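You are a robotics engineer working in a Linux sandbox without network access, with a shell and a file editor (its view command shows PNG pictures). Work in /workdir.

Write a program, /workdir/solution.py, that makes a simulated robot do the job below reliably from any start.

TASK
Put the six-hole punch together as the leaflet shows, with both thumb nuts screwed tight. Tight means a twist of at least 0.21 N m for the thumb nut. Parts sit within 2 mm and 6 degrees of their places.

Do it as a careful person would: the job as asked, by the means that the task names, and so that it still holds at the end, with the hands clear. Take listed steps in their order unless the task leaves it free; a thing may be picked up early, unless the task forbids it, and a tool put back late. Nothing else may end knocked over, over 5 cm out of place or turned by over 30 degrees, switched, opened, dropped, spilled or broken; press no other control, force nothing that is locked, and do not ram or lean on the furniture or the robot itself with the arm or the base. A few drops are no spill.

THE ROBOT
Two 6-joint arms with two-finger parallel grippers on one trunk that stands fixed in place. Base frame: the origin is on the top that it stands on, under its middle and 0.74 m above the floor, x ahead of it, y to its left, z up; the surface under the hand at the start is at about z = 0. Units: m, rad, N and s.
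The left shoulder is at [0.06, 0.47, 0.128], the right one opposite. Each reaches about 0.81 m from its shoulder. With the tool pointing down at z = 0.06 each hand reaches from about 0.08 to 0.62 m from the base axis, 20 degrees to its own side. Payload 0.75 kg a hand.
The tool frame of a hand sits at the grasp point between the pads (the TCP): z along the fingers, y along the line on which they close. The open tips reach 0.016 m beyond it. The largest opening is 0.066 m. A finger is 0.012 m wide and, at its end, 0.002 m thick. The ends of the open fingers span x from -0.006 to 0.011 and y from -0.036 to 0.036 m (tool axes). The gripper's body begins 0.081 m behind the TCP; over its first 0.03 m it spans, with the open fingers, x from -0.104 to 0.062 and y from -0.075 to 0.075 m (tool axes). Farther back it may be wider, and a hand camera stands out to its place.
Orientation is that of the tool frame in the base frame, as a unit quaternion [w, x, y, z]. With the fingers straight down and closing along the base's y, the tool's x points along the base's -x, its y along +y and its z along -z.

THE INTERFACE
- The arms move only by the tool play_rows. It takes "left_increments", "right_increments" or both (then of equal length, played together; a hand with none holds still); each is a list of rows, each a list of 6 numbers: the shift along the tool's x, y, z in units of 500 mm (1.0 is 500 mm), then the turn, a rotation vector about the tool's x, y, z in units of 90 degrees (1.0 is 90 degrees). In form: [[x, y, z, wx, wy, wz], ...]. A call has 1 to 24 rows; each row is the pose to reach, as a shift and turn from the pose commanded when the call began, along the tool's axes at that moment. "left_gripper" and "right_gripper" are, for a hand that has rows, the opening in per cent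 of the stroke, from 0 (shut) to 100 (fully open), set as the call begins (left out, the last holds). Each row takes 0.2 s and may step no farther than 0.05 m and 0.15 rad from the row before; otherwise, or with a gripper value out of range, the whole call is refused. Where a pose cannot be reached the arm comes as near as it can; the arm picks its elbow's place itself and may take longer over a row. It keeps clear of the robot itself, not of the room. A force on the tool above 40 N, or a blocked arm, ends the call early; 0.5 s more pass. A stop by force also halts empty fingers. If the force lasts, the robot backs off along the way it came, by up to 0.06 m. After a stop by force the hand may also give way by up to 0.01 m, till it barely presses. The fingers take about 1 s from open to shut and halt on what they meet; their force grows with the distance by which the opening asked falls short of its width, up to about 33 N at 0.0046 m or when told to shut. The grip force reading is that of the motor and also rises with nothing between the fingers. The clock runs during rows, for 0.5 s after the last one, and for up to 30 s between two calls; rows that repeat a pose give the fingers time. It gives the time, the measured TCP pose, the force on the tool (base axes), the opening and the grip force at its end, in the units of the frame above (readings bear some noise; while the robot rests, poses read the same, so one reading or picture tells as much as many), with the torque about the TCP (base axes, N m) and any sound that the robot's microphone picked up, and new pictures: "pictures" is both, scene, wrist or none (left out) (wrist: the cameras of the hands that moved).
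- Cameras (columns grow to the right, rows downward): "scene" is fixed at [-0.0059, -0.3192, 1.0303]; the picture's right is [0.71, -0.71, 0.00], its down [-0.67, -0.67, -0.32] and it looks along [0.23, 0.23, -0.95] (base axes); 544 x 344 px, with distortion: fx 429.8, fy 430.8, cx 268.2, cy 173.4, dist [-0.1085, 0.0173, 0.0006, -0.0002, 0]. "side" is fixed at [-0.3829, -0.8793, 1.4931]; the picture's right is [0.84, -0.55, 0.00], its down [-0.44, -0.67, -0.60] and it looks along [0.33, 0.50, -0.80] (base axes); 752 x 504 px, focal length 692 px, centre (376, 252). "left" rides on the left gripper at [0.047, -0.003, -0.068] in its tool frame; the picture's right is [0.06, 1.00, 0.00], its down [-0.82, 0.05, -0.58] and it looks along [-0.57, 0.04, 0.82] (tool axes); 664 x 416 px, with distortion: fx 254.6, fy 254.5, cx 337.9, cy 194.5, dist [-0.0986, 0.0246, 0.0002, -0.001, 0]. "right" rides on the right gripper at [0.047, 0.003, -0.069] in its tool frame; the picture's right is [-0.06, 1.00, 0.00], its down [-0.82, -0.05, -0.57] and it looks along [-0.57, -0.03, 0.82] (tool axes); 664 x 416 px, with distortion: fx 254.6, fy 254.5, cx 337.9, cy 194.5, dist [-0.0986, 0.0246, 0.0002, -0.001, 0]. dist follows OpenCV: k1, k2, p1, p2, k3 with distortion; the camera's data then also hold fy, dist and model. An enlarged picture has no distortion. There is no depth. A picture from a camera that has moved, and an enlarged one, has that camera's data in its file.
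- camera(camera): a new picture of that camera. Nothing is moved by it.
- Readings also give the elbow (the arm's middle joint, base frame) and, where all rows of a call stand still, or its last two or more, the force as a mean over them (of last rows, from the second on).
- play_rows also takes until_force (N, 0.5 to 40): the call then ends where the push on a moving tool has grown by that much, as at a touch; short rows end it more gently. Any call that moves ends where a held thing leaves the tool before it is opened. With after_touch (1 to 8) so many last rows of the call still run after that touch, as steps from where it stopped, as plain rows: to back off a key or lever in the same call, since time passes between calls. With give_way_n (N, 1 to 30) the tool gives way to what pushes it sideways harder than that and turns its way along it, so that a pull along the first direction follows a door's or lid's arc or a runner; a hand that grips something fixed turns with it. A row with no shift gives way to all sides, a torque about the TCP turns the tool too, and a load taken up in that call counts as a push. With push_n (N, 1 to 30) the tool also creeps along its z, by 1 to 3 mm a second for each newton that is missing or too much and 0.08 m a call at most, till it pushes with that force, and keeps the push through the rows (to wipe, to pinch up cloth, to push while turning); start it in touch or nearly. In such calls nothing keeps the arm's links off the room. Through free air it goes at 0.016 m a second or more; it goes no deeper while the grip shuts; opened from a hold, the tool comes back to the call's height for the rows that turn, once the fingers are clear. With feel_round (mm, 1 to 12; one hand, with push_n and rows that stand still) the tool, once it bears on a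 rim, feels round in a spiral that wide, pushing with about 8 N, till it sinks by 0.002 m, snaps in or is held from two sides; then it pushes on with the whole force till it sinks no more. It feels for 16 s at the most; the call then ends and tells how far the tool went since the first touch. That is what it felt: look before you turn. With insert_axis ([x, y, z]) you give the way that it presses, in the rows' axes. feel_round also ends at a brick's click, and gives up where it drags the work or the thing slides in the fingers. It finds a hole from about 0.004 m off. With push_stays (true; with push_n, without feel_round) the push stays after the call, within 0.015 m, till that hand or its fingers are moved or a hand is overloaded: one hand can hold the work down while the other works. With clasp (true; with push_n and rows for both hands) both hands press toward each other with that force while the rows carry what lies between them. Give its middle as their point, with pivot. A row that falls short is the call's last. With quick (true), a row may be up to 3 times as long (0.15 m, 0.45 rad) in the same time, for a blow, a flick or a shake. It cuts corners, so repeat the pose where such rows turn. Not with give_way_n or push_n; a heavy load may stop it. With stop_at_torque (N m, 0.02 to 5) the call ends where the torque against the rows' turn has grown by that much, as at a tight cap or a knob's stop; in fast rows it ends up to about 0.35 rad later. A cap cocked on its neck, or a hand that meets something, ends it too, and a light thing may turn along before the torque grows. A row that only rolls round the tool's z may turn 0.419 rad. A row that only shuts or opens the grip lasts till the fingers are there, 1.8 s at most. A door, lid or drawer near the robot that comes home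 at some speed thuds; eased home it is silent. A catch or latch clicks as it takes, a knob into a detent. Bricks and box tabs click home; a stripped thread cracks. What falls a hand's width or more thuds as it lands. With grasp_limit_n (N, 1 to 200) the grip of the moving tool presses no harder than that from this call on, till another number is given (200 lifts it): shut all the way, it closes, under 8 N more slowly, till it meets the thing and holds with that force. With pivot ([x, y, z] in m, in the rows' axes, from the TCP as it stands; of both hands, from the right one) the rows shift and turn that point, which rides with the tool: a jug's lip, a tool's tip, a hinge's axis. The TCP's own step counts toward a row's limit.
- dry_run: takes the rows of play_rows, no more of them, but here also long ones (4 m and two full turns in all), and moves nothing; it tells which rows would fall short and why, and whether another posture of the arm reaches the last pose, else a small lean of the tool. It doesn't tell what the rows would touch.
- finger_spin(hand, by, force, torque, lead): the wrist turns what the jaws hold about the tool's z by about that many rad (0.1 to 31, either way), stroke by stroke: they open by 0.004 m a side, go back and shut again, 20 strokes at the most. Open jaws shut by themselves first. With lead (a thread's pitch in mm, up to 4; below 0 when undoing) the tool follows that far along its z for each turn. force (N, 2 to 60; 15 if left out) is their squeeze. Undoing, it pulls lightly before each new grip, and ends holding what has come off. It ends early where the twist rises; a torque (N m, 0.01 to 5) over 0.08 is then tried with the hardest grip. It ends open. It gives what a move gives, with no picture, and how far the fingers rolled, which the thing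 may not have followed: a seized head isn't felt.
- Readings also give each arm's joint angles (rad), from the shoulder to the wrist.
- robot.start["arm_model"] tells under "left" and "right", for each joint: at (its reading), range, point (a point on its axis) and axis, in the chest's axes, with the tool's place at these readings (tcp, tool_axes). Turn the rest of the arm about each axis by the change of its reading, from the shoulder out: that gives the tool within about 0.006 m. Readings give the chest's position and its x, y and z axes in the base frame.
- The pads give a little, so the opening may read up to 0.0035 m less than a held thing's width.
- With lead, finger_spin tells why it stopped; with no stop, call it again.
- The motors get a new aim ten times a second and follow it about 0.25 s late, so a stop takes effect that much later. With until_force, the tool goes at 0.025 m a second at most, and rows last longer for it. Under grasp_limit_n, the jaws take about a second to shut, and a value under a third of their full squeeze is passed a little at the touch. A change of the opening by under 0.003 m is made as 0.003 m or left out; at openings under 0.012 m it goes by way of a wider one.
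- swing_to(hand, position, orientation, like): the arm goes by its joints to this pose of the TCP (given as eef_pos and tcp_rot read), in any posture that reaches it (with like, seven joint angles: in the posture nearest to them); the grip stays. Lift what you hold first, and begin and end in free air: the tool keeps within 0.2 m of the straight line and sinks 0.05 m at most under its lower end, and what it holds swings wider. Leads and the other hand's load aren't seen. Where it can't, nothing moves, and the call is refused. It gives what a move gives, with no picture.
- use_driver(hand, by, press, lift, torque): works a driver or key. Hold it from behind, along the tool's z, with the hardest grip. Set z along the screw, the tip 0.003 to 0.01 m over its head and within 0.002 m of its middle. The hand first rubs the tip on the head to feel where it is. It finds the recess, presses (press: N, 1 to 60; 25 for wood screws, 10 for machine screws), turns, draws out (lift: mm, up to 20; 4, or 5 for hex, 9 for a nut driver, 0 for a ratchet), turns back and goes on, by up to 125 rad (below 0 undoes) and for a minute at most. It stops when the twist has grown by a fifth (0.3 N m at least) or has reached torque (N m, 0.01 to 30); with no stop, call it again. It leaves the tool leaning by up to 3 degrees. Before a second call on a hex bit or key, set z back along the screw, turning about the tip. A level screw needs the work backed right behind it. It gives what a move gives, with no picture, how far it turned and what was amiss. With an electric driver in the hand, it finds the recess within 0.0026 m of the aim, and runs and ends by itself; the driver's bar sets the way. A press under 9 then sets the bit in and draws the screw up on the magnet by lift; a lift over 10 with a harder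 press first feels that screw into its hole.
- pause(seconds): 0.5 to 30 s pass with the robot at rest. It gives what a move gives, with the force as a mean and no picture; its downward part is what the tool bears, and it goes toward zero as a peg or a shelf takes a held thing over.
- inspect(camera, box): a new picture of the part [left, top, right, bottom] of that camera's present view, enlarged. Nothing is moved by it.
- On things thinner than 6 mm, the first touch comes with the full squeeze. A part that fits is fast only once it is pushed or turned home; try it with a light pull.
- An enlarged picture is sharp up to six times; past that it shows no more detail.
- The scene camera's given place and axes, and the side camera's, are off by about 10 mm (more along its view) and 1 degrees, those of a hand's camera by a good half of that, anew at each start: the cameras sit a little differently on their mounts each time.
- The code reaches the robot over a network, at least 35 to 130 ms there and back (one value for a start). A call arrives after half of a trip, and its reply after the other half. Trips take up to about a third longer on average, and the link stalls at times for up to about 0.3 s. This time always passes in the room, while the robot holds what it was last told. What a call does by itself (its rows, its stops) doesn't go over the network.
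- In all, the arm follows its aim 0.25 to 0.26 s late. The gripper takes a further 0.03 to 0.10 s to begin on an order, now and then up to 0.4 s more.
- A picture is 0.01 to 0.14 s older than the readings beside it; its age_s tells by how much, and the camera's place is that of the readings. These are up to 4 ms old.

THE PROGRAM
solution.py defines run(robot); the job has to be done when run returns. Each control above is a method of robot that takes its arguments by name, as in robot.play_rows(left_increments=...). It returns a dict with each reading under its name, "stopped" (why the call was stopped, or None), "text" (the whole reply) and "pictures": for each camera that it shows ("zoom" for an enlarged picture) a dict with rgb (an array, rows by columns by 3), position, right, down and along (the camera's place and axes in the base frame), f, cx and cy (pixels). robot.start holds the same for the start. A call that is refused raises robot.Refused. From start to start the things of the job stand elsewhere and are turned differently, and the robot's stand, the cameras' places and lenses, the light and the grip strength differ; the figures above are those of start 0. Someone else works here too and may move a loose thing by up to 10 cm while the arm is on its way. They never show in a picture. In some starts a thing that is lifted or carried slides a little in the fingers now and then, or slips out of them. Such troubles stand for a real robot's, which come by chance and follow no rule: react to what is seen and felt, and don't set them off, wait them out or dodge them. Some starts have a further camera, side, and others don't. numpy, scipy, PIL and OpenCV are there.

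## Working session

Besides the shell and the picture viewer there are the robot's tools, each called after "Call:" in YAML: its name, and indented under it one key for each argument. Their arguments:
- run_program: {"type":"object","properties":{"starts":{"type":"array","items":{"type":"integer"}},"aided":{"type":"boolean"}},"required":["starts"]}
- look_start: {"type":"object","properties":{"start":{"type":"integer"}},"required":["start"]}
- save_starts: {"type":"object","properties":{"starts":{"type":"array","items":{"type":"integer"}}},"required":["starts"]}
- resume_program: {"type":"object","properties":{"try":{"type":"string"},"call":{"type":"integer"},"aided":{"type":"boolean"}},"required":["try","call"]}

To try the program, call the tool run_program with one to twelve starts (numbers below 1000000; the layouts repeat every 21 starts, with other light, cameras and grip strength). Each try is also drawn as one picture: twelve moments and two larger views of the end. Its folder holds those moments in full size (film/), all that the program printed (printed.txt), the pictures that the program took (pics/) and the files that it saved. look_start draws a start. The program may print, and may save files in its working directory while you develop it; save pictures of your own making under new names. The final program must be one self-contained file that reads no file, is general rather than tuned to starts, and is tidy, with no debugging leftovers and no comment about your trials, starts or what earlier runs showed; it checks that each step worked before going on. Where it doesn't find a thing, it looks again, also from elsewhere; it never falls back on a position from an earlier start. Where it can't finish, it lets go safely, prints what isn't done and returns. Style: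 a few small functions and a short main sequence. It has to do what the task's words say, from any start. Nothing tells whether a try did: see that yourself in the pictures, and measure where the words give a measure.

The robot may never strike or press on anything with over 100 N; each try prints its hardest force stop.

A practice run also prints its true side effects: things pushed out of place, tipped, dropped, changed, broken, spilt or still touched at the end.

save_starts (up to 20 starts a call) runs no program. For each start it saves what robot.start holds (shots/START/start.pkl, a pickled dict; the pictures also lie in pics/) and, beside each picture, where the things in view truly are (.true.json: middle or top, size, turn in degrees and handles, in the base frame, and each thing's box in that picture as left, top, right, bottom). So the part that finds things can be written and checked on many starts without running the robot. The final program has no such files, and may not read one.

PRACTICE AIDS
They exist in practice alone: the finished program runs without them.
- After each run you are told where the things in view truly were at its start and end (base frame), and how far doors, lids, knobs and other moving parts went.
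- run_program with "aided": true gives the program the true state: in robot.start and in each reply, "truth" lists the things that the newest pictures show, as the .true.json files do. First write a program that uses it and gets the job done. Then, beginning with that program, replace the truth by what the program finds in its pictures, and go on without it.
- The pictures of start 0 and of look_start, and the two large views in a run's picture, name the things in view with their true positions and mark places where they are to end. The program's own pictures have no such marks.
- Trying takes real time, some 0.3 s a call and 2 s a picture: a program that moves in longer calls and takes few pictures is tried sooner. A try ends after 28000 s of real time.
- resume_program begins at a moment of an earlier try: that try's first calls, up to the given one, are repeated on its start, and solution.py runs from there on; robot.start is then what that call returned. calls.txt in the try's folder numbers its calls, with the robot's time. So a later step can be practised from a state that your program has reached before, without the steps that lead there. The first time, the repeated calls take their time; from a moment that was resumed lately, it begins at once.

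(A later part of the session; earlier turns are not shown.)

```bash
cd /workdir && cat src/d_arm.py src/e_scene.py src/f_calib.py src/g_plan.py
```

```text
# ---------------------------------------------------------------- an arm

ERROR_SIGMAS = np.r_[.03, .02, .02, .07, .03, .05, 6, 6, 6, .012, .012, .012, 2.5, 2.5, 2.5, .003, .003, .003]
ROW_UNITS = np.r_[500, 500, 500, np.full(3, np.pi / 2)]
SOFTNESS = np.array([.7, .7, 1.5, 2.5, 2.5, 2.5]) / 1000


class Setback(Exception):
    """Something did not go as planned."""


def slack(q):
    """How far each joint sags from its command, and how far round that its friction holds it."""
    elbow, wrist = (frame[:2, 3] @ [np.cos(q[0]), np.sin(q[0])] for frame in chain(q)[2:4])
    sag = .003 + 18e-6 * elbow + 35e-6 * wrist
    return np.array([0, sag, .005, 0, .001, 0]), np.array([.003, .8 * sag, .007, .0035, .0035, .004])


def between(a, b, step=40):
    """Joint angles from a on to b, so many that the tool moves by a step at most from one to the next."""
    motions = np.array([jacobian(a + (b - a) * t) @ (b - a) for t in np.linspace(0, 1, 5)])
    count = int(max(norm(motions[:, :3], axis=1).max(), norm(motions[:, 3:], axis=1).max() * 320) / step) + 1
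    return [a + (b - a) * (k + 1) / count for k in range(count)]


class Arm:
    """One arm. Its errors are six joint offsets, the twist of its camera's mount and that of its base."""

    def __init__(self, robot, side):
        self.robot, self.side = robot, side
        self.sign = 1 if side == "left" else -1
        self.shoulder = shift(60, 470 * self.sign, 128)
        self.errors = np.zeros(18)
        self.read(robot.start)
        self.command = self.q
        data = robot.start["pictures"][side]
        self.lens = Picture(data, self)
        camera = pose(np.c_[data["right"], data["down"], data["along"]], np.array(data["position"]) * 1000)
        self.given_mount = twist(untwist(inv(self.tool(self.q)) @ camera))

    def tool(self, q):
        return self.shoulder @ twist(self.errors[12:]) @ chain(q + self.errors[:6])[-1]

    def mount(self):
        return self.given_mount @ twist(self.errors[6:12])

    def joints(self, T):
        return inverse_kinematics(inv(self.shoulder @ twist(self.errors[12:])) @ T) - self.errors[:6]

    def read(self, reply):
        """Takes in a reply; the coarse joint readings are refined by the finer pose reading."""
        self.opening, self.moment = reply[self.side + "_grip_width"] * 1000, reply[self.side + "_moment"][2]
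        angles = np.array(reply[self.side + "_joint angles"])[[0, 1, 3, 4, 5, 6]]
        q = angles * [-self.sign, 1, 1, -self.sign, 1, -self.sign]
        T = self.shoulder @ chain(q)[-1]
        rotation = Rotation.from_quat(np.roll(reply[self.side + "_tcp_rot"], -1))
        gap = np.r_[np.array(reply[self.side + "_eef_pos"]) * 1000 - T[:3, 3],
                    (rotation * Rotation.from_matrix(T[:3, :3].T)).as_rotvec()]
        weights = 1 / np.r_[.05, .05, .05, 8e-4, 8e-4, 8e-4]
        rows = np.vstack([jacobian(q) * weights[:, None], np.eye(6) / 6e-4])
        self.q = q + np.linalg.lstsq(rows, np.r_[gap * weights, np.zeros(6)], rcond=None)[0]
        return reply

    def rows(self, path):
        origin, rows = inv(chain(self.command)[-1]), [np.zeros(6)]
        for q in path:
            row = untwist(origin @ chain(q)[-1])
            rows.append(min(row, row - np.r_[0, 0, 0, 2 * np.pi * unit(row[3:])], key=lambda r: norm(r - rows[-1])))
        return {self.side + "_increments": (rows[1:] / ROW_UNITS).tolist()}

    def reaches(self, goals):
        """Whether the robot agrees to go through these joint angles; it keeps a distance from its own body."""
        path = [a + (b - a) * k / 4 for a, b in zip([self.command, *goals], goals) for k in (1, 2, 3, 4)]
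        try:
            return "short" not in self.robot.dry_run(**self.rows(path))["text"]
        except self.robot.Refused:
            return True

    def play(self, commands, opening=None, step=40, **options):
        """Commands these joint angles one after the other; tells whether a twist that was waited for ended it."""
        path = [q for a, b in zip([self.command, *commands], commands) for q in between(a, b, step)]
        if opening is not None:
            options[self.side + "_gripper"] = float(np.clip(opening / .66, 0, 100))
        for piece in (path[k:k + 24] for k in range(0, len(path), 24)):
            stopped = self.read(self.robot.play_rows(**self.rows(piece), **options))["stopped"]
            self.command = piece[-1]
            if stopped and "stop_at_torque" in options and "force" not in stopped:
                self.swing(np.r_[self.command[:5], self.q[5]])
                return True
            if stopped:
                self.swing(self.q - slack(self.q)[0])
                raise Setback(f"the {self.side} arm was {stopped}")
        return False

    def roll(self, angle, opening=None, step=125, **options):
        """Gives the fingers a moment and turns the last joint alone to this angle."""
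        return self.play([self.command, self.command, np.r_[self.command[:5], angle]], opening, step, **options)

    def swing(self, command):
        """Gives the command outright, where rows give it only as a change."""
        T = self.shoulder @ chain(command)[-1]
        like = np.insert(command * [-self.sign, 1, 1, -self.sign, 1, -self.sign], 2, 0)
        self.command = command
        try:
            self.read(self.robot.swing_to(hand=self.side, position=(T[:3, 3] / 1000).tolist(), like=like.tolist(),
                                          orientation=np.roll(Rotation.from_matrix(T[:3, :3]).as_quat(), 1).tolist()))
        except self.robot.Refused:
            self.command = self.q - slack(self.q)[0]

    def catch_up(self):
        """Repeats the command outright if the joints are farther from it than their friction explains."""
        sag, friction = slack(self.q)
        if np.any(abs(self.q - self.command - sag) > friction + .008):
            self.swing(self.command)

    def follow(self, goals, extra=0, **options):
        """Goes through joint goals, leading each joint by its friction, and rests without that lead."""
        commands = []
        for last, goal in zip([self.q, *goals], goals):
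            sag, friction = slack(goal)
            lead = friction * np.tanh((goal - last) / SOFTNESS) + extra - sag
            commands += [last + lead, goal + lead]
        self.play([*commands, commands[-1], commands[-1], goal - sag], **options)

    def glide(self, T, step=8, **options):
        """Moves the tool along a straight line."""
        start = self.tool(self.q)
        way = untwist(inv(start) @ T)
        count = 1 + int(norm(way[:3]) / 20)
        goals = [self.joints(start @ twist(way * (k + 1) / count)) for k in range(count)]
        if not np.isfinite(goals).all():
            raise Setback("a pose is out of reach")
        self.follow(goals, step=step, **options)

    def settle(self, T, tolerances, point=PINCH, hovering=False):
        """Nudges the joints till a point of the tool is where pose T has it, or hovers where the shoulder alone takes it there."""
        goal, extra = self.joints(T), np.zeros((2, 6))
        motion = jacobian(goal)
        motion[:3] += np.cross(motion[3:].T, T[:3, :3] @ point).T
        if hovering:
            motion = motion - np.outer(motion[:, 1], motion[2] / motion[2, 1])
        motion = motion / np.array(tolerances)[:, None]
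        misses = 0
        for _ in range(7):
            before, error = self.q, motion @ (goal - self.q)
            misses = (misses + 1) * (abs(error[:3] * tolerances[:3]).max() > 3)
            note("    err", error)  # DEV
            if abs(error).max() < 1:
                return
            if misses > 2:
                raise Setback(f"the {self.side} hand is blocked")
            step = np.linalg.lstsq(np.vstack([motion, np.eye(6) / .005]), np.r_[error, np.zeros(6)], rcond=None)[0]
            way, pushed = (np.int_(step > 0), np.arange(6)), np.tanh(abs(step) / SOFTNESS)
            self.follow([before + step], extra[way] * pushed)
            extra[way] = np.clip(extra[way] + .7 * pushed * (before + step - self.q), -.015, .015)

    def dipped(self, drop):
        """The joint angles at which the shoulder alone has lowered the tool so far."""
        return self.q - np.eye(6)[1] * drop / jacobian(self.q)[2, 1]

    def rise(self, height):
        """Goes straight up, or as straight as the reach allows."""
        T = self.tool(self.q)
        if allowed(self.joints(shift(z=height) @ T)):
            self.glide(shift(z=height) @ T)
        else:
            self.follow([self.dipped(-height)], step=8)

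    def sway(self, goal, swing):
        """Goes slowly to a joint goal while the three wrist joints circle by these angles."""
        sag, friction = slack(goal)
        lead = friction * np.tanh((goal - self.q) / SOFTNESS) * [1, .6, 1, 1, 1, 1] - sag
        t = np.linspace(0, 1, 22)[:, None]
        path = self.q + t * (goal - self.q) + lead
        path[:, 3:] += swing * np.sin(2 * np.pi * t * [4, 4, 5.5] + [0, np.pi / 2, 0])
        self.play([*path, goal + lead, goal - sag])

    def grip(self, opening, **options):
        self.play([self.command] * 4, opening, **options)

    def look(self, points=None):
        """A picture: of the whole view, or enlarged round these points."""
        if points is None:
            return Picture(self.robot.camera(camera=self.side)["pictures"][self.side], self)
        uv = self.lens.pixels(apply(inv(self.tool(self.q) @ self.mount()), points))
        half = np.clip(max((np.ptp(uv, axis=0) + 40) / self.lens.size), .2, 1) * self.lens.size / 2
        middle = np.clip((uv.min(0) + uv.max(0)) / 2, half, self.lens.size - half)
        return self.zoom(np.r_[middle - half, middle + half])

    def zoom(self, frame):
        return Picture(self.robot.inspect(camera=self.side, box=[int(v) for v in frame])["pictures"]["zoom"], self)


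# ---------------------------------------------------------------- finding things on the table

TABLE = np.array([[-110, -540], [610, 560]])


def table_grid(step, region=TABLE):
    return np.stack(np.meshgrid(*(np.arange(a, b, step) for a, b in region.T), [0.], indexing="ij"), -1)[:, :, 0]


def wood_colour(pictures):
    pixels = np.vstack([p.logarithmic()[::8, ::8][p.mask(p.fingers())[::8, ::8] > 0] for p in pictures])
    chroma = pixels @ np.array([COOL, [-.5, 1, -.5]]).T
    return np.median(chroma[chroma[:, 0] < np.percentile(chroma[:, 0], 70)], axis=0)


def colours(picture, free):
    """Coolness, greenness and lightness of each pixel, against the wood of the table."""
    image = cv2.GaussianBlur(picture.logarithmic(), (0, 0), 1) @ np.float32([COOL, [-.5, 1, -.5], LIGHT]).T
    return image - np.float32([*picture.arm.wood, np.median(image[::4, ::4, 2][free[::4, ::4] > 0])])


def top_view(pictures, likeness, grid):
    """The mean likeness of the grid's points in the pictures that show them, and how well they are shown."""
    total, shown = np.zeros((2, *grid.shape[:2]), np.float32)
    for picture in pictures:
        points, free = apply(inv(picture.camera()), grid).astype(np.float32), picture.mask(picture.fingers())
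        uv = picture.pixels(points)
        weight = sample(free, uv) * (points[..., 2] > 20) * picture.focal[0] / norm(points, axis=-1)
        total += weight * sample(likeness(*np.moveaxis(colours(picture, free), -1, 0)), uv)
        shown += weight
    return total / (shown + 1e-6), ramp(shown, 0, .5)


def candidates(pictures, kind, grid, count, lying=False):
    """Poses on the grid at which a spot of the kind's colour and shape stands out most from its surroundings."""
    (length, width, height), step = kind.spot, grid[1, 0, 0] - grid[0, 0, 0]
    image, shown = top_view(pictures, kind.likeness, grid + Z * (10 if lying else height))
    reach = step * int((max(length, width) / 2 + 25) / step)
    offsets = table_grid(step, np.array([[-reach, -reach], [reach + 1, reach + 1]]))
    found = []
    for yaw in [0] if kind.round else np.arange(-np.pi / 2, np.pi / 2, 10 / length):
        outside = (norm(offsets, axis=-1) - width / 2 if kind.round else
                   np.max(abs(apply(turn(Z, -yaw), offsets))[..., :2] - [length / 2, width / 2], -1))
        means = []
        for zone in ((outside < 0) & (outside > -20), (outside > 2) & (outside < min(12, width / 2))):
            total, seen = (cv2.filter2D(m, -1, np.float32(zone / zone.sum()), borderType=cv2.BORDER_CONSTANT)
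                           for m in (image * shown, shown))
            means.append(total / (seen + .15))
        score = means[0] - means[1]
        peaks = (score == cv2.dilate(score, np.ones((9, 9)))) & (score > max(.08, score.max() / 8))
        found += [(value, yaw, place) for value, place in zip(score[peaks], grid[peaks])]
    chosen = []
    for _, yaw, place in sorted(found, key=lambda f: -f[0]):
        if len(chosen) < count and all(norm(T[:3, 3] - place) > max(12, width * .8) for T in chosen):
            chosen.append(shift(*place) @ turn(Z, yaw))
    return chosen


def best_views(pictures, kind, T, count=3):
    def worth(picture):
        edges = Edges(picture, kind.edges, T, picture.mask(picture.fingers()))
        return len(edges.uv) ** 2 / (len(edges.uv) + edges.hidden) * picture.focal[0] / norm(picture.camera()[:3, 3] - T[:3, 3])
    scored = sorted(((worth(picture), picture) for picture in pictures), key=lambda s: -s[0])
    return [picture for value, picture in scored[:count] if value > 0]


def fit_kind(pictures, kind, guess, covariance, **options):
    if kind is SPRING:
        pictures = [picture.coils_filled() for picture in pictures]
    return fit(pictures, kind.edges, guess, covariance, **options)


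def identify(pictures, kind, T):
    """The best fit of a thing of this kind that stands near T."""
    if kind in (PEG_BOARD, PIN_BLOCK, LEAFLET):
        quarters = (1, 3) if kind is LEAFLET else range(4)
        T = max((T @ turn(Z, k * np.pi / 2) for k in quarters), key=lambda option: option[0, 0])
        return fit_kind(best_views(pictures, kind, T), kind, T, spread(6, 6, 1, .002, .002, .05))
    if kind.round:
        return fit_kind(best_views(pictures, kind, T), kind, T, spread(2, 2, 1.5, .01, .01, .001), tries=2)
    T, doubt = (T, spread(5, 4, 1, .005, .005, .02)) if kind is FOOT else (T @ shift(z=8), spread(5, 4, 5, .01, .04, .02))
    return fit_kind(best_views(pictures, kind, T, 4), kind, T, doubt)


def identify_lying(pictures, kind, T):
    """The best fit of a spring that lies at T, or of a pin whose head lies there."""
    slope, middle, sweep = (.15, 33, 2 * np.pi) if kind is PIN else (0, 10, np.pi)
    poses = [T @ turn(Z, yaw) @ shift(z=kind.grip[0] / 2) @ turn(Y, np.pi / 2 - slope) @ shift(z=-middle)
             for yaw in np.arange(0, sweep, np.pi / 6)]
    views, doubt = best_views(pictures, kind, poses[0]), about(Z * middle, spread(1, 2.5, 2.5, .2, .02, .001))
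    return max((fit_kind(views, kind, L, doubt, tries=1) for L in poses), key=lambda f: f.quality)


# ---------------------------------------------------------------- self-calibration

class Calibration:
    """Finds the arms' errors, and the poses of things at rest, from sightings in many pictures."""

    def __init__(self, arms, poses):
        self.arms, self.poses, self.sightings = arms, poses, []
        self.adjust()

    def predict(self, picture, thing):
        """A thing's pose before the camera (thing None: the fingers), and its derivative by the unknowns."""
        arm = picture.arm

        def seen():
            return inv(arm.mount()) if thing is None else inv(picture.camera()) @ self.poses[thing]

        now, errors, derivative = seen(), arm.errors, np.zeros((6, 36 + 6 * len(self.poses)))
        for k, step in enumerate(np.eye(18) * 1e-4):
            arm.errors = errors + step
            derivative[:, 18 * self.arms.index(arm) + k] = untwist(inv(now) @ seen()) / 1e-4
        arm.errors = errors
        if thing is not None:
            derivative[:, 36 + 6 * thing:42 + 6 * thing] = np.eye(6)
        return now, derivative

    def sight(self, picture, model, thing=None):
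        """Looks for a thing in a picture, as far round as the unknowns allow; tells whether it was seen."""
        now, derivative = self.predict(picture, thing)
        covariance = 2 * derivative @ self.covariance @ derivative.T + spread(1.5, 1.5, 1.5, .008, .008, .008)
        found = fit([picture], model, picture.camera() @ now, covariance, *([] if thing is not None else [lambda p: []]))
        if found.quality > .6:
            weight = found.information @ inv(3 * np.eye(6) + spread(.2, .2, .2, 7e-4, 7e-4, 7e-4) @ found.information)
            self.sightings.append((picture, thing, inv(picture.camera()) @ found.pose, weight))
        return found.quality > .6

    def adjust(self):
        """Robust least squares. The first thing lies flat on the table and so fixes the heights."""
        sigmas = np.r_[ERROR_SIGMAS, ERROR_SIGMAS, 15, 15, .2, 1e-3, 1e-3, .05, np.tile([5, 5, 5, .03, .03, .03], len(self.poses) - 1)]
        for _ in range(3):
            wanted = np.zeros(len(sigmas))
            wanted[:36] = -np.concatenate([arm.errors for arm in self.arms])
            wanted[38:41] = -self.poses[0][2, 3], *np.cross(Z, self.poses[0][2, :3])[:2]
            matrix, pull = np.diag(sigmas ** -2), wanted / sigmas ** 2
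            for picture, thing, seen, weight in self.sightings:
                now, derivative = self.predict(picture, thing)
                gap = untwist(inv(now) @ seen)
                weighted = derivative.T @ weight / np.sqrt(1 + gap @ weight @ gap / 10)
                matrix, pull = matrix + weighted @ derivative, pull + weighted @ gap
            self.covariance = inv(matrix)
            step = self.covariance @ pull
            for arm, change in zip(self.arms, step[:36].reshape(2, 18)):
                arm.errors = arm.errors + change
            self.poses = [T @ twist(change) for T, change in zip(self.poses, step[36:].reshape(-1, 6))]


# ---------------------------------------------------------------- planning

def clearance(T, balls, solids):
    """The least distance between balls that ride with a tool at T and the solids."""
    points = apply(T, balls[:, :3])
    low, high = points.min(0) - 60, points.max(0) + 60
    near = (s for s in solids if np.all(s.bounds[0] < high) and np.all(s.bounds[1] > low))
    return min([np.min(points[:, 2] - balls[:, 3]) + 5, *(np.min(s.distance(points) - balls[:, 3]) for s in near)])


def grasp(kind, pitch):
    """The tool's pose in the frame of a part that it holds; a nut has to sit on the wrist's axis."""
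    return downward(Z * kind.grip[1], 0, pitch) @ shift(*-PINCH * [kind is not NUT, 1, 1])


def symmetries(kind, upright=True):
    """Turns of a part's frame that leave the part as it is."""
    turns = [turn(Z, yaw) for yaw in np.linspace(0, 2 * np.pi, 24 if kind.round and upright else 2, endpoint=False)]
    if upright or kind is PIN:
        return turns
    return turns + [S @ shift(z=2 * kind.solids[0].half[2]) @ turn(X, np.pi) for S in turns]


def merit(arm, T, rise, balls, solids):
    """How well the arm can come down on a tool pose from so far above it."""
    low, high = arm.joints(T), arm.joints(shift(z=rise) @ T)
    if not (allowed(low) and allowed(high)) or T[2, 2] > -.4:
        return -np.inf
    gap = clearance(T, balls, solids)
    strain = 4 * max(0, .8 - high[2]) + 3 * max(0, .5 - low[4]) + 2 * max(0, abs(low[5]) - 2.3) + .15 * abs(low[5]) + .5 * abs(low[3])
    return min(gap, 5) + 3 * min(gap, 0) - strain - norm(T[:2, 3] - arm.shoulder[:2, 3]) / 150


def raised(arm, q, rise):
    """The same posture with the wrist swung up round the shoulder, which is always in reach."""
    T, wrist = arm.tool(q), chain(q)[3][:3, 3]
    inward = np.sqrt(max(wrist @ wrist - (wrist[2] + rise) ** 2, 0)) - norm(wrist[:2])
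    return arm.joints(shift(*unit(wrist[:2]) * inward * (q[2] < 1), rise) @ T)


def routes(arm, goal):
    """Ways to a joint goal as lists of waypoints, the low and short ones first."""
    for height, detour in product((0, 90, 125, 170, 230), (None, 300, 400)):
        ends = [raised(arm, q, max(0, height - arm.tool(q)[2, 3])) for q in (arm.q, goal)]
        if detour:
            middle = arm.tool((ends[0] + ends[1]) / 2)
            middle[:3, 3] = detour - 50, arm.sign * (550 - detour), max(height, middle[2, 3])
            ends.insert(1, arm.joints(middle))
        if all(allowed(q) for q in ends[:-1] if q is not ends[0]) and np.isfinite(ends).all():
            yield ends + [goal]


def route(arm, goal, balls, solids):
    """The first way that keeps well clear, or else the clearest."""
    ends = [arm.tool(q) for q in (arm.q, goal)]
    tight = [clearance(T, balls, solids) for T in ends]
    best, most = None, -np.inf
    for waypoints in routes(arm, goal):
        spare = np.inf
        for T in (arm.tool(q) for a, b in zip([arm.q, *waypoints], waypoints) for q in between(a, b, 15)):
            needed = min(22, *(gap - 2 + .3 * norm((T - end)[:2] @ [[90, 0], [0, 0], [0, 0], [0, 1]]) for gap, end in zip(tight, ends)))
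            spare = min(spare, clearance(T, balls, solids) - needed)
            if spare < most:
                break
        if spare > most:
            best, most = waypoints, spare
        if most > 0:
            break
    if most < -18:
        raise Setback(f"the {arm.side} arm has no clear way")
    return best
```

```bash
cd /workdir && cat src/h_bench.py dev/wrap.py build.py l.sh
```

```text
# ---------------------------------------------------------------- the bench and what is on it

# Tool poses of the left arm, mirrored for the right one: x, y, z, yaw, pitch and roll, the last three in degrees.
PARKED = (300, 380, 250, 30, 0, 0)
SURVEY_VIEWS = [(290, 360, 270, 90, 25, 0), (220, 170, 270, 90, 25, 0), (210, 130, 250, 90, 0, 0), (110, 200, 270, 0, 25, 0),
                (370, 200, 250, 0, -15, 0), (330, 190, 250, 0, 0, 0), (280, 130, 270, 0, 25, 0)]
CALIBRATION_VIEWS = [(230, 40, 160, 0, 10, 0), (300, 80, 160, -50, 20, 0), (250, 20, 150, -90, 0, 10), (200, 60, 140, -30, -15, -15),
                     (300, 70, 140, 20, 5, 15), (270, 110, 150, 60, 0, -10), (250, 60, 140, 100, -10, 0), (270, 80, 160, 150, 5, -15)]
HALVES, FINGERTIPS = ((0, 0, 350, 219), (314, 0, 664, 219)), (182, 70, 494, 265)
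COUNTS = {DIE: 1, GUIDE: 1, PRESS: 1, COLLAR: 2, NUT: 2, SPRING: 6, PIN: 6}
SURE = .6


def view_pose(arm, view):
    x, y, z, yaw, pitch, roll = view
    return downward((x, y * arm.sign, z), *np.radians([-yaw * arm.sign, pitch, -roll * arm.sign]))


def vacant(point, solids, things):
    return all(s.distance(point) > 0 for s in solids) and all(norm((point - t.middle)[:2]) > 11 for t in things)


class Bench:
    """The arms, and the things as they were last seen."""

    def __init__(self, robot):
        self.arms = [Arm(robot, "left"), Arm(robot, "right")]
        self.things, self.focus, self.hints = [], 0 * Z, []

    def all(self, kind, fitted=None):
        return [t for t in self.things if t.kind is kind and fitted in (None, t.fitted)]

    def solids(self, *without):
        return ROBOT_BODY + [solid for thing in self.things if thing not in without for solid in thing.solids()]

    def surface(self, grid):
        """Lifts points of the table onto the boards, the foot and the bars."""
        for solid in (s for t in self.things if t.kind is not LEAFLET for s in t.solids() if not s.radius):
            top = solid.frame[2, 3] + solid.half[2]
            grid[(solid.distance(grid * [1, 1, 0] + Z * solid.frame[2, 3]) < 0) & (grid[..., 2] < top), 2] = top
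        return grid

    def travel(self, arm, T, held=None, opening=None):
        """Takes the tool to a pose by a clear way, with the other arm parked."""
        self.park(self.other(arm))
        arm.parked = False
        self.move(arm, T, held, opening)

    def other(self, arm):
        return self.arms[arm is self.arms[0]]

    def park(self, arm):
        if not arm.parked:
            self.move(arm, view_pose(arm, PARKED))
        arm.parked = True

    def move(self, arm, T, held=None, opening=None):
        goal, balls = arm.joints(T), gripper_balls(max(arm.opening, opening or 0))
        if not np.isfinite(goal).all():
            raise Setback("a pose is out of reach")
        if held:
            points = apply(inv(arm.tool(arm.q)), held.corners())
            balls = np.vstack([balls, np.c_[points, np.zeros(len(points))]])
        other = self.other(arm)
        hand = cylinder(120, 20, 400).moved(shift(*other.tool(other.q)[:3, 3]))
        waypoints = route(arm, goal, balls, self.solids(held) + [hand])
        grip = held and inv(arm.tool(arm.q)) @ held.pose
        arm.follow([q for last, q in zip([arm.q, *waypoints], waypoints) if q is goal or abs(q - last).max() > .01], opening=opening)
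        arm.catch_up()
        if held:
            held.pose = arm.tool(arm.q) @ grip

    def survey(self, arm, variation=0):
        pictures = []
        for view in SURVEY_VIEWS:
            T = view_pose(arm, view + variation * RANDOM.uniform(-1, 1, 6) * [25, 25, 0, 20, 4, 4])
            self.travel(arm, T if allowed(arm.joints(T)) else view_pose(arm, view), opening=66)
            pictures += [arm.zoom(half) for half in HALVES]
        return pictures

    def close_views(self, place):
        """Pictures of a place from close by, from sides that are picked anew each time."""
        balls, solids, pictures = gripper_balls(66) + [0, 0, 0, 25], self.solids(), []
        views = [(arm, downward(place, yaw, pitch) @ shift(84, 0, -125)) for arm in self.arms
                 for yaw, pitch in RANDOM.uniform((0, -.3), (2 * np.pi, .4), (24, 2))]
        views = sorted(((merit(*view, 0, balls, solids), *view) for view in views), key=lambda view: -view[0])
        for _, arm, T in sorted((view for view in views[:12:4] if view[0] > -6), key=lambda view: view[1].parked):
            self.travel(arm, T, opening=66)
            pictures.append(arm.look(cylinder(70, 0, 20).moved(shift(*place)).corners()))
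        return pictures

    def start(self):
        """Looks the bench over, calibrates both arms on the foot and the bars, and finds the parts."""
        for arm in self.arms:
            arm.swing(arm.joints(view_pose(arm, PARKED)))
            arm.parked = True
        wide, close, fingers = [], [], []
        for arm in self.arms:
            for view, opening in zip(SURVEY_VIEWS, (24, 45, 62)):
                self.travel(arm, view_pose(arm, view), opening=opening)
                fingers.append(arm.zoom(FINGERTIPS))
            wide += self.survey(arm)
            arm.wood = wood_colour([picture for picture in wide if picture.arm is arm])
            for view in CALIBRATION_VIEWS:
                self.travel(arm, view_pose(arm, view))
                close.append(arm.look())
        self.calibrate(fingers, close, wide)
        self.find_parts(wide)

    def look_again(self):
        """Finds the foot, the boards and all loose parts anew, with a close look at where the last trouble was."""
        pictures = self.close_views(self.focus * [1, 1, 0] + 20 * Z)
        for arm in sorted(self.arms, key=lambda arm: arm.parked):
            pictures += self.survey(arm, variation=1)
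        foot = self.things[0].pose
        fits = [identify(pictures, FOOT, T) for T in [foot, *candidates(pictures, FOOT, table_grid(4), 2)]]
        found = max(fits, key=lambda f: f.quality).pose
        self.shift_punch(found @ turn(Z, np.pi * (found[:3, 0] @ foot[:3, 0] < 0)) @ inv(foot))
        for thing in self.all(PIN, fitted=True) or self.all(SPRING, fitted=True):
            thing.quality = identify(pictures, thing.kind, thing.pose).quality
            thing.fitted = thing.quality > .25
        self.things = [thing for thing in self.things if thing.fitted or thing.kind is LEAFLET]
        for kind in (PIN_BLOCK, PEG_BOARD):
            self.find(pictures, kind, 1)
        self.find_parts(pictures)

    def shift_punch(self, change):
        """Moves what is put together so far by the part of this change that lies in the table's plane."""
        foot = self.things[0].pose
        change = foot @ twist(untwist(inv(foot) @ change @ foot) * [1, 1, 0, 0, 0, 1]) @ inv(foot)
        for thing in self.things:
            if thing.fitted:
                thing.pose = change @ thing.pose

    def calibrate(self, fingers, close, wide):
        calibration = Calibration(self.arms, candidates(close, FOOT, table_grid(4), 1))
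        for picture in fingers:
            calibration.sight(picture, lambda eye: finger_edges(picture.opening))
            calibration.adjust()
        for picture in close:
            calibration.sight(picture, FOOT.edges, 0)
            calibration.adjust()
        self.things = [Thing(FOOT, calibration.poses[0], fitted=True)]
        for kind in (PIN_BLOCK, PEG_BOARD, LEAFLET, GUIDE, DIE, PRESS):
            self.find(wide + close, kind, 1)
        marks = [thing for thing in self.things if thing.kind in (FOOT, DIE, GUIDE, PRESS, PIN_BLOCK)]
        calibration.poses = [thing.pose for thing in marks]
        calibration.adjust()
        calibration.sightings = [s for s in calibration.sightings if s[1] is None]
        for (k, thing), picture in product(enumerate(marks), close + wide):
            edges = Edges(picture, thing.kind.edges, thing.pose, picture.mask(picture.fingers()))
            if len(edges.uv) > .7 * edges.hidden:
                calibration.sight(picture, thing.kind.edges, k)
        calibration.adjust()
        for thing, T in zip(marks, calibration.poses):
            thing.pose = T

    def find(self, pictures, kind, count):
        """Adds the likeliest things of a kind that the pictures show where nothing else is known to be."""
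        known = self.solids()
        hinted, found = [identify(pictures, kind, self.things[0].pose @ hint.pose) for hint in self.hints if hint.kind is kind], []
        for thing in (Thing(kind, f.pose, f.quality) for f in sorted(hinted, key=lambda f: -f.quality) if f.quality > .45):
            found += [thing] * vacant(thing.middle, [], found)
        grid = self.surface(table_grid(1.5)) if kind.round else table_grid(4)
        for lying in (False, True) if kind in (SPRING, PIN) else (False,):
            for T in candidates(pictures, kind, grid, count + (12 if kind.round else 4), lying):
                sure = [thing for thing in found if thing.quality > SURE]
                if len(sure) < count and vacant(T[:3, 3] + Z * (8 if lying else kind.spot[2] - 2), known, sure):
                    result = (identify_lying if lying else identify)(pictures, kind, T)
                    thing = Thing(kind, result.pose, result.quality)
                    better = [other for other in found if other.quality > thing.quality]
                    if thing.quality > .35 and thing.pose[2, 3] > -5 and vacant(thing.middle, known, better):
                        found = [other for other in found if vacant(other.middle, [], [thing])] + [thing]
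        self.things += sorted(found, key=lambda thing: -thing.quality)[:count]

    def find_parts(self, pictures):
        """Finds the parts that aren't known, and again after a closer look at the doubtful ones."""
        known = list(self.things)
        for again in (False, True):
            doubtful = [thing for thing in self.things if thing not in known and thing.quality < SURE]
            for thing in doubtful:
                pictures = pictures + self.close_views(thing.middle)
            self.things = [thing for thing in self.things if thing not in doubtful]
            for kind, count in COUNTS.items():
                if len(self.all(kind)) < count and (doubtful or not again):
                    self.find(pictures, kind, count - len(self.all(kind)))

    def in_front(self, picture, thing):
        """The outlines of the fingers and of the things that stand higher than this one."""
        camera, level = picture.camera(), thing.solids()[0].bounds[1][2] - 3
        return picture.fingers() + [
            apply(inv(camera), solid.corners()) for other in self.things if other is not thing and other.kind is not LEAFLET
            for solid in other.solids() if solid.bounds[1][2] > level and solid.bounds[0][2] < camera[2, 3]]

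    def measure(self, picture, thing, doubt, held=None):
        """Fits a thing where it is expected; held is its pose in the tool's frame, if it is in the fingers."""
        def bare_edges(eye):
            edges = thing.kind.edges(eye)
            return edges[abs(apply(held, edges[:, :3])[:, 1]) < picture.opening / 2 + (-.3 if thing.kind.round else 9)]

        outlines = self.in_front(picture, thing)
        if thing.kind is SPRING:
            return fit_coil(picture, thing.pose, doubt, picture.mask(outlines))
        if held is None:
            return fit([picture], thing.kind.edges, thing.pose, doubt, lambda _: outlines)
        return fit([picture], bare_edges, thing.pose, doubt, lambda _: outlines[2 * len(FINGER_PARTS):])




# ================================================================ DEV WRAPPER
import pickle, time, traceback, os, sys
np.set_printoptions(precision=2, suppress=True, linewidth=200)
CALLS, PICS, FITS = [0], [], []
def note(*a):
    with open('log.txt', 'a') as f: print('%4d' % CALLS[0], *[round(float(x), 2) if isinstance(x, float) else x for x in a], file=f)
def xyy(T): return np.r_[T[:3, 3], np.degrees(np.arctan2(T[1, 0], T[0, 0])), T[2, :2] * 1000].round(1)
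def tw6(T): return (untwist(T) * [1, 1, 1, 1e3, 1e3, 1e3]).round(2)
class Spy:
    def __init__(s, robot): s.__dict__['r'] = robot; s.__dict__['last'] = None
    def __getattr__(s, k):
        v = getattr(s.r, k)
        if k in ('start', 'Refused'): return v
        def call(**a):
            CALLS[0] += 1; r = v(**a)
            if 'time' in r: s.__dict__['last'] = r
            extra = [l for l in r['text'].split('\n') if l.strip() and not l.startswith(('left', 'right', 'chest', 'time', 'stops so far')) and 'joints allow' not in l]
            if 'truth' in r:
                with open('truth.pkl', 'ab') as f: pickle.dump((CALLS[0], r['truth']), f)
            if k == 'dry_run' and 'short' in r['text']: note('  dry', r['text'][:200])
            if k not in ('camera', 'inspect', 'dry_run') and (extra or r.get('stopped')): note('  !', k, r.get('stopped'), str(extra)[:420])
            return r
        return call
_pinit = Picture.__init__
def _pi(s, data, arm):
    _pinit(s, data, arm); s.call = CALLS[0]
Picture.__init__ = _pi
def draw(pic, model, T, hidden_by=None, im=None):
    im = pic.rgb[:, :, ::-1].copy() if im is None else im
    free = pic.mask((hidden_by or Picture.fingers)(pic)); e = Edges(pic, model, T, free)
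    for c in cv2.findContours(free, cv2.RETR_LIST, cv2.CHAIN_APPROX_SIMPLE)[0]: cv2.polylines(im, [c], True, (255, 255, 0))
    if len(e.uv):
        o, f = e.offsets(pic.linear(), round(2 * np.median(e.tolerance))); o = o / e.tolerance
        for a, oo, ff in zip(e.uv, o, f): cv2.circle(im, tuple(np.rint(a * 8).astype(int)), 10, (0, 255, 0) if ff and abs(oo) < 1 else (0, 0, 255), -1, cv2.LINE_AA, 3)
    return im
KINDS = {k.name: k for k in list(globals().values()) if isinstance(k, Kind)}
def state(b): return dict(arms=[{k: v for k, v in a.__dict__.items() if k not in ('robot', 'lens')} | dict(lens_={k: v for k, v in a.lens.__dict__.items() if k not in ('arm', 'rgb')}) for a in b.arms], things=[(t.kind.name, {k: v for k, v in t.__dict__.items() if k != 'kind'}) for t in b.things], call=CALLS[0])
def restore(b, s):
    for a, d in zip(b.arms, s['arms']): a.__dict__.update(d); a.lens.__dict__.update(d.get('lens_', {}))
    b.things = []
    for n, d in s['things']: t = Thing(KINDS[n], None); t.__dict__.update(d); b.things.append(t)
def picdata(p): return {k: v for k, v in p.__dict__.items() if k not in ('arm', 'rgb')} | dict(side=p.arm.side, png=cv2.imencode('.png', p.rgb)[1])
def wrap(owner, name):
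    def deco(f):
        old = owner[name] if isinstance(owner, dict) else getattr(owner, name)
        def new(*a, **k): return f(old, *a, **k)
        owner.__setitem__(name, new) if isinstance(owner, dict) else setattr(owner, name, new)
    return deco
G = globals(); LASTFIT = []
@wrap(G, 'fit')
def _(old, pictures, model, guess, cov, hidden_by=Picture.fingers, **k):
    LASTFIT[:] = model, hidden_by
    return old(pictures, model, guess, cov, hidden_by, **k)
@wrap(Bench, 'measure')
def _(old, b, picture, thing, cov, *a, **k):
    pictures = [picture]; f = old(b, picture, thing, cov, *a, **k); n = '%04d_%s' % (pictures[0].call, thing.kind.name.split()[0])
    note('  fit', thing.kind.name, 'q', f.quality, tw6(inv(thing.pose) @ f.pose)); os.makedirs('fits', exist_ok=True)
    cv2.imwrite('fits/%s.jpg' % n, draw(pictures[0], SPRING.edges, f.pose) if thing.kind is SPRING else draw(pictures[0], LASTFIT[0], f.pose, LASTFIT[1]), [1, 93])
    pickle.dump(dict(state=state(b), pics=[picdata(p) for p in pictures], thing=b.things.index(thing), cov=cov, k=k, held=a[0] if a else None, pose=f.pose, quality=f.quality), open('fits/%s.pkl' % n, 'wb'))
    return f
@wrap(Bench, 'calibrate')
def _(old, b, *P):
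    pickle.dump(dict(state=state(b), pics=[[picdata(p) for p in l] for l in P]), open('survey.pkl', 'wb')); t = time.time(); old(b, *P)
    for a in b.arms: note('cal', a.side, a.errors * np.where(ERROR_SIGMAS < 1, 1000, 1), round(time.time() - t))
@wrap(Bench, 'find_parts')
def _(old, b, *a, **k):
    old(b, *a, **k)
    for kn in KINDS: note(' ', kn, *[str(xyy(t.pose)[:3 if t.kind.round else 4].round().astype(int)) + 'L' * (not t.upright) + 'F' * t.fitted + '%d' % (100 * t.quality) for t in b.things if t.kind.name == kn])
@wrap(Arm, 'settle')
def _(old, a, T, tol, point=PINCH, hovering=False):
    c = CALLS[0]; r = old(a, T, tol, point, hovering); N = a.tool(a.q)
    if hovering: N = a.tool(a.dipped(apply(N, point)[2] - apply(T, point)[2]))
    note('  settle', CALLS[0] - c, apply(N, point) - apply(T, point), tw6(N @ inv(T))[3:].round()); return r
@wrap(Arm, 'play')
def _(old, a, commands, opening=None, step=40, **k):
    q0, c0 = a.q, a.command
    try: return old(a, commands, opening, step, **k)
    finally:
        with open('moves.pkl', 'ab') as f: pickle.dump((CALLS[0], a.side, q0, c0, [q for x, y in zip([c0, *commands], commands) for q in between(x, y, step)], a.q, a.opening, a.robot.last['time']), f)
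@wrap(Arm, 'grip')
def _(old, a, o, **k):
    r = old(a, o, **k); note('  grip', o, a.opening, a.robot.last[a.side + '_gripper_force']); return r
@wrap(G, 'fit_part')
def _(old, b, step, *a):
    checkpoint(b)
    if STOP and STOP(b, step): raise SystemExit
    return old(b, step, *a)
@wrap(G, 'make_plan')
def _(old, b, part, *a):
    t = time.time(); c = CALLS[0]; p = old(b, part, *a)
    if p: note('PLAN', part.kind.name, p.arm.side, 'pick', xyy(p.pick)[:4], 'pitch', round(np.degrees(np.arcsin(-p.grasp[0, 2]))), 'to', xyy(p.target)[:4].round(), 'open', p.opening, p.aside, '%.0fs' % (time.time() - t), CALLS[0] - c)
    else: note('PLAN', part.kind.name, None)
    return p
@wrap(G, 'tighten')
def _(old, b, *a):
    checkpoint(b); note('TIGHTEN'); return old(b, *a)
def key(r): return '%.2f_%.4f_%.4f' % (r['time'], r['left_eef_pos'][0], r['right_eef_pos'][0])
def checkpoint(b):
    os.makedirs('/workdir/states', exist_ok=True); r = b.arms[0].robot.pause(seconds=.5)
    for a in b.arms: a.read(r)
    pickle.dump(state(b), open('/workdir/states/%s.pkl' % key(r), 'wb')); pickle.dump(state(b), open('state_%04d.pkl' % CALLS[0], 'wb')); note('CHECKPOINT', r['time'])
@wrap(Bench, 'start')
def _(old, b):
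    r = b.arms[0].robot
    if r.start['time'] == 0: return old(b)
    s = pickle.load(open('/workdir/states/%s.pkl' % key(r.start), 'rb')); restore(b, s); CALLS[0] = s['call']
@wrap(Arm, '__init__')
def _(old, a, robot, side):
    if robot.start['time'] and side not in robot.start.get('pictures', {}):
        robot.start.setdefault('pictures', {})[side] = pickle.load(open('/workdir/shots/0/start.pkl', 'rb'))['pictures'][side]
    old(a, robot, side)
@wrap(G, 'run')
def _(old, robot):
    try: old(Spy(robot))
    except SystemExit: pass
    except Exception: note(traceback.format_exc()); print(traceback.format_exc()[-300:])
    note('END')
import sys,glob,re
src=''.join(open(f).read() for f in sorted(glob.glob('/workdir/src/*.py')))
if sys.argv[1:]==['final']:
    src=''.join(l for l in src.splitlines(True) if not l.rstrip().endswith('# DEV'))
else:
    o=dict(RESUME='None',STOP='None');o.update(a.split('=',1) for a in sys.argv[1:])
    src+=open('/workdir/dev/wrap.py').read()+''.join(f'{k} = {v}\n' for k,v in o.items())
compile(src,'solution.py','exec');open('/workdir/solution.py','w').write(src)
#!/bin/bash
# l.sh run from to : compact log
awk -v a=${2:-90} -v b=${3:-99999} '$1+0>=a && $1+0<=b && $1 ~ /^[0-9]+$/' /workdir/runs/$1/log.txt | grep -v -E ' err |CHECK|merit|spin time' | sed -E 's/ +/ /g;s/\[ /[/g;s/ \]/]/g' | cut -c1-${W:-200}
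```

```bash
cd /workdir && sed -i "s/'F' \* t.fitted/'F' * bool(t.fitted)/; s/'L' \* (not t.upright)/'L' * bool(not t.upright)/" dev/wrap.py && for d in runs/014_start*; do echo "== $d $(tail -1 $d/log.txt | cut -c1-40)"; grep -E "SETBACK|  ! |dry" $d/log.txt | cut -c1-220 | grep -v "play_rows stopped: *the twist" | head -12; done
```

```text
== runs/014_start10  486 END
 279   ! play_rows stopped in row 5 (left hand): the torque grew by the amount asked; the commanded pose is now the measured one ['stopped in row 5 (left hand): the torque grew by the amount asked; the commanded pose is 
 374   ! play_rows stopped in row 7 (right hand): the torque grew by the amount asked; the commanded pose is now the measured one ['stopped in row 7 (right hand): the torque grew by the amount asked; the commanded pose i
 429 SETBACK the spring has slid in the fingers
== runs/014_start11  588 END
 289   ! play_rows stopped in row 9 (left hand): the torque grew by the amount asked; the commanded pose is now the measured one ['stopped in row 9 (left hand): the torque grew by the amount asked; the commanded pose is 
 411   ! play_rows stopped in row 9 (right hand): the torque grew by the amount asked; the commanded pose is now the measured one ['stopped in row 9 (right hand): the torque grew by the amount asked; the commanded pose i
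 511   dry left hand would fall short: row 2, 3, 4, 5, 6, 7, 8, 9, 10, 11, 12, 13, 14, 15 (row 2: the arm would meet the robot's body; short by 0.02 m and 0.332 rad; another posture of the arm reaches the last p
 531 SETBACK the spring has slid in the fingers
== runs/014_start12  364 END
 279   ! play_rows stopped in row 8 (right hand): the torque grew by the amount asked; the commanded pose is now the measured one ['stopped in row 8 (right hand): the torque grew by the amount asked; the commanded pose i
 307 SETBACK the thumb nut is not where it was
== runs/014_start13  832 END
 105   ! play_rows stopped in row 6 (left hand): the held thing left the tool; the commanded pose is now the measured one ['stopped in row 6 (left hand): the held thing left the tool; the commanded pose is now the measur
 108 SETBACK the left arm was stopped in row 6 (left hand): the held thing left the tool; the commanded pose is now the measured one
 356   ! play_rows stopped in row 6 (right hand): the torque grew by the amount asked; the commanded pose is now the measured one ['stopped in row 6 (right hand): the torque grew by the amount asked; the commanded pose i
 462   ! play_rows stopped in row 5 (left hand): the torque grew by the amount asked; the commanded pose is now the measured one ['stopped in row 5 (left hand): the torque grew by the amount asked; the commanded pose is 
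== runs/014_start15  364 END
 155   ! play_rows stopped in row 21 (right hand): the held thing left the tool; the commanded pose is now the measured one ['stopped in row 21 (right hand): the held thing left the tool; the commanded pose is now the me
 158 SETBACK the right arm was stopped in row 21 (right hand): the held thing left the tool; the commanded pose is now the measured one
 220   ! play_rows stopped in row 9 (right hand): the held thing left the tool; the commanded pose is now the measured one ['stopped in row 9 (right hand): the held thing left the tool; the commanded pose is now the meas
 223 SETBACK the right arm was stopped in row 9 (right hand): the held thing left the tool; the commanded pose is now the measured one
 296   ! play_rows stopped in row 9 (right hand): the held thing left the tool; the commanded pose is now the measured one ['stopped in row 9 (right hand): the held thing left the tool; the commanded pose is now the meas
 299 SETBACK the right arm was stopped in row 9 (right hand): the held thing left the tool; the commanded pose is now the measured one
 360   ! play_rows stopped in row 9 (right hand): the held thing left the tool; the commanded pose is now the measured one ['stopped in row 9 (right hand): the held thing left the tool; the commanded pose is now the meas
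 363 SETBACK the right arm was stopped in row 9 (right hand): the held thing left the tool; the commanded pose is now the measured one
== runs/014_start19  387 END
 286   ! play_rows stopped in row 10 (left hand): the torque grew by the amount asked; the commanded pose is now the measured one ['stopped in row 10 (left hand): the torque grew by the amount asked; the commanded pose i
 310   dry right hand would fall short: row 8 (row 8: the arm would meet the robot's body; short by 0.015 m and 0.0 rad; another posture of the arm reaches the last pose)
 311   dry right hand would fall short: row 8 (row 8: the arm would meet the robot's body; short by 0.015 m and 0.0 rad; another posture of the arm reaches the last pose)
 312   dry right hand would fall short: row 8 (row 8: the arm would meet the robot's body; short by 0.009 m and 0.0 rad; another posture of the arm reaches the last pose)
 313   dry right hand would fall short: row 8 (row 8: the arm would meet the robot's body; short by 0.009 m and 0.0 rad; another posture of the arm reaches the last pose)
 314   dry right hand would fall short: row 8 (row 8: the arm would meet the robot's body; short by 0.006 m and 0.0 rad; another posture of the arm reaches the last pose)
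 315   dry right hand would fall short: row 8 (row 8: the arm would meet the robot's body; short by 0.006 m and 0.0 rad; another posture of the arm reaches the last pose)
 320 SETBACK the thumb nut is not where it was
== runs/014_start3  481 END
 291   ! play_rows stopped in row 10 (right hand): the torque grew by the amount asked; the commanded pose is now the measured one ['stopped in row 10 (right hand): the torque grew by the amount asked; the commanded pose
 397   ! play_rows stopped in row 9 (left hand): the torque grew by the amount asked; the commanded pose is now the measured one ['stopped in row 9 (left hand): the torque grew by the amount asked; the commanded pose is 
 422 SETBACK the left hand is blocked
== runs/014_start4  496 END
 261   ! play_rows stopped in row 5 (left hand): the torque grew by the amount asked; the commanded pose is now the measured one ['stopped in row 5 (left hand): the torque grew by the amount asked; the commanded pose is 
 375   ! play_rows stopped in row 8 (right hand): the torque grew by the amount asked; the commanded pose is now the measured one ['stopped in row 8 (right hand): the torque grew by the amount asked; the commanded pose i
 440 SETBACK the spring has slid in the fingers
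== runs/014_start6  731 END
 279   ! play_rows stopped in row 5 (left hand): the torque grew by the amount asked; the commanded pose is now the measured one ['stopped in row 5 (left hand): the torque grew by the amount asked; the commanded pose is 
 413   ! play_rows stopped in row 6 (right hand): the torque grew by the amount asked; the commanded pose is now the measured one ['stopped in row 6 (right hand): the torque grew by the amount asked; the commanded pose i
== runs/014_start7  869 END
 198 SETBACK the thumb nut is not where it was
 264   ! play_rows stopped in row 7 (right hand): the held thing left the tool; the commanded pose is now the measured one ['stopped in row 7 (right hand): the held thing left the tool; the commanded pose is now the meas
 267 SETBACK the right arm was stopped in row 7 (right hand): the held thing left the tool; the commanded pose is now the measured one
 406   ! play_rows stopped in row 5 (left hand): the torque grew by the amount asked; the commanded pose is now the measured one ['stopped in row 5 (left hand): the torque grew by the amount asked; the commanded pose is 
 531   ! play_rows stopped in row 6 (right hand): the torque grew by the amount asked; the commanded pose is now the measured one ['stopped in row 6 (right hand): the torque grew by the amount asked; the commanded pose i
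== runs/014_start8  375 END
 288   ! play_rows stopped in row 5 (left hand): the torque grew by the amount asked; the commanded pose is now the measured one ['stopped in row 5 (left hand): the torque grew by the amount asked; the commanded pose is 
 323   ! play_rows stopped in row 3 (left hand): the held thing left the tool; the commanded pose is now the measured one ['stopped in row 3 (left hand): the held thing left the tool; the commanded pose is now the measur
 326 SETBACK the left arm was stopped in row 3 (left hand): the held thing left the tool; the commanded pose is now the measured one
== runs/014_start9  620 END
 266   ! play_rows stopped in row 5 (right hand): the torque grew by the amount asked; the commanded pose is now the measured one ['stopped in row 5 (right hand): the torque grew by the amount asked; the commanded pose i
 394   ! play_rows stopped in row 4 (left hand): the torque grew by the amount asked; the commanded pose is now the measured one ['stopped in row 4 (left hand): the torque grew by the amount asked; the commanded pose is 
 571 SETBACK the spring is not where it was
```

```bash
cd /workdir && W=170 ./l.sh 014_start15 90 230
```

```text
 91 cal left [12.89 1.29 0.85 -23.84 4.41 31.78 -0.05 -4.23 -10.49 -1.96 0.63 5.93 0.3 -1.85 0.9 -0.19 1.16 0.13] 123
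 91 cal right [28.73 5.44 -7.76 -80.1 -12.22 -43.35 2.56 -0.14 0.39 -10.1 4.84 6.18 -0.3 1.88 -1.52 -1.33 -0.66 0.29] 123
 106 foot [206 -42 0 90]F100
 106 die plate [290 -52 12 -90]98
 106 guide bar [348 -51 12 -90]90
 106 press bar [463 38 0 76]90
 106 spacer collar [356 -256 0]90 [-35 266 3]80
 106 thumb nut [375 174 1]88 [89 -186 0]87
 106 spring [206 324 -1]89 [245 218 11]88 [267 301 1]87 [334 230 1]87 [95 -13 1]85 [177 285 6]L50
 106 pin [239 -468 1]75 [95 -306 1]73 [340 -293 0]67 [390 -214 1]66 [400 -180 0]65 [403 -282 -1]69
 106 peg board [214 208 0 1]74
 106 pin block [223 -312 0 0]95
 106 leaflet [466 -415 0 -1]90
 108 PLAN die plate right pick [289.9 -51.7 12.2 90.3] pitch 0 to [206. -42. 16. 90.] open 42 0 1s 1
 110 fit die plate q 0.93 [0.07 -0.12 0.32 -0.01 -0.44 0.28]
 112 settle 0 [-0.63 -0.15 -0.25] [0. 1. -1.]
 113 grip 0 29.6 27.4
 116 fit die plate q 0.66 [-0.42 -0.01 -0.04 0.08 -3.94 -0.47]
 116 fit foot q 0.8 [0.24 -0.06 0.31 0.24 -0.05 0.48]
 119 settle 2 [0.12 0.29 -0.01] [-2. -1. -1.]
 121 fit die plate q 0.67 [0.03 -0.02 -0.07 0.11 -1.05 0.5]
 121 at [-0.9 -0.1 51.2 0. -14.1 2.7] [-0.1, 1.7, -4.1]
 123 fit die plate q 0.85 [-0.21 -0.01 -0.22 0.12 59.57 -2.07]
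 123 at [-0.3 0.9 35.6 0. -65.2 3.9] [-0.7, 3.2, -3.8]
 126 fit die plate q 0.85 [-0.14 0.01 -0.22 0.07 69.71 -0.94]
 126 at [-0.8 0.8 34.4 0. -75.7 2.5] [-1.3, 2.2, -4.2]
 129 fit die plate q 0.85 [-0.1 -0.02 -0.33 0.26 69.59 -1.45]
 129 at [-1. 0.7 34.3 -0.1 -76.9 3.6] [0.9, 3.6, -4.9]
 132 fit die plate q 0.83 [-0. 0.02 -0.42 0.05 66.58 0.62]
 132 at [-1.7 1. 34.2 -0.1 -75.7 3.8] [-1.7, 0.1, -5.7]
 136 fit die plate q 0.86 [1.03 -0. -2.91 0.06 8.96 0.61]
 136 fit foot q 0.76 [-2.9 1.74 0.18 0.4 2.22 -1.32]
 144 settle 7 [0.44 -0.68 0.35] [-7. -1. 2.]
 145 fit die plate q 0.85 [0.5 -0.02 -1.31 -0.08 23.01 -1.76]
 145 at [-3.8 0.9 34.5 0. -75.3 16.1] [-0.9, -2.9, -3.0]
 147 fit die plate q 0.85 [-0.29 0. -0.51 -0.12 57.21 0.63]
 147 at [-3.8 0.9 34.5 0.1 -73.2 4.1] [-0.3, -1.8, -3.8]
 150 fit die plate q 0.83 [-0.29 -0.02 -0.46 0.02 61.17 0.15]
 150 at [-3.6 0.7 34.3 0.1 -74.6 6.2] [1.5, -0.1, -3.7]
 153 fit die plate q 0.81 [-0.33 -0.02 -0.74 -0.01 59.06 -2.87]
 153 at [-3.9 1.1 34.3 0.1 -73.5 -1.5] [-0.4, -5.0, -4.7]
 155 ! play_rows stopped in row 21 (right hand): the held thing left the tool; the commanded pose is now the measured one ['stopped in row 21 (right hand): the held thing
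 157 grip 35 35.2 0.0
 158 SETBACK the right arm was stopped in row 21 (right hand): the held thing left the tool; the commanded pose is now the measured one
 211 foot [203 -48 0 90]F100
 211 die plate [203 -49 34 90]91
 211 guide bar [348 -52 12 -90]85
 211 press bar [463 38 -1 76]82
 211 spacer collar [356 -256 0]91 [-36 267 0]80
 211 thumb nut [89 -186 1]90 [375 174 -2]89
 211 spring [206 324 0]94 [266 302 1]94 [334 231 0]93 [245 218 10]87 [95 -13 1]85 [175 285 6]L72
 211 pin [238 -468 0]73 [400 -181 1]72 [402 -282 1]70 [95 -306 2]70 [340 -293 0]69 [390 -215 1]64
 211 peg board [214 207 0 1]76
 211 pin block [223 -312 0 0]97
 211 leaflet [466 -415 0 -1]90
 213 PLAN die plate right pick [202.9 -48.9 34.5 89.8] pitch 0 to [203. -48. 16. 90.] open 42 0 1s 1
 216 fit die plate q 0.93 [0.28 -0.08 0.46 -0.05 -0.85 1.18]
 218 settle 0 [-0.57 -0.05 -0.41] [1. -0. 0.]
 219 grip 0 29.6 28.5
 220 ! play_rows stopped in row 9 (right hand): the held thing left the tool; the commanded pose is now the measured one ['stopped in row 9 (right hand): the held thing l
 222 grip 35 35.2 0.1
 223 SETBACK the right arm was stopped in row 9 (right hand): the held thing left the tool; the commanded pose is now the measured one
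```

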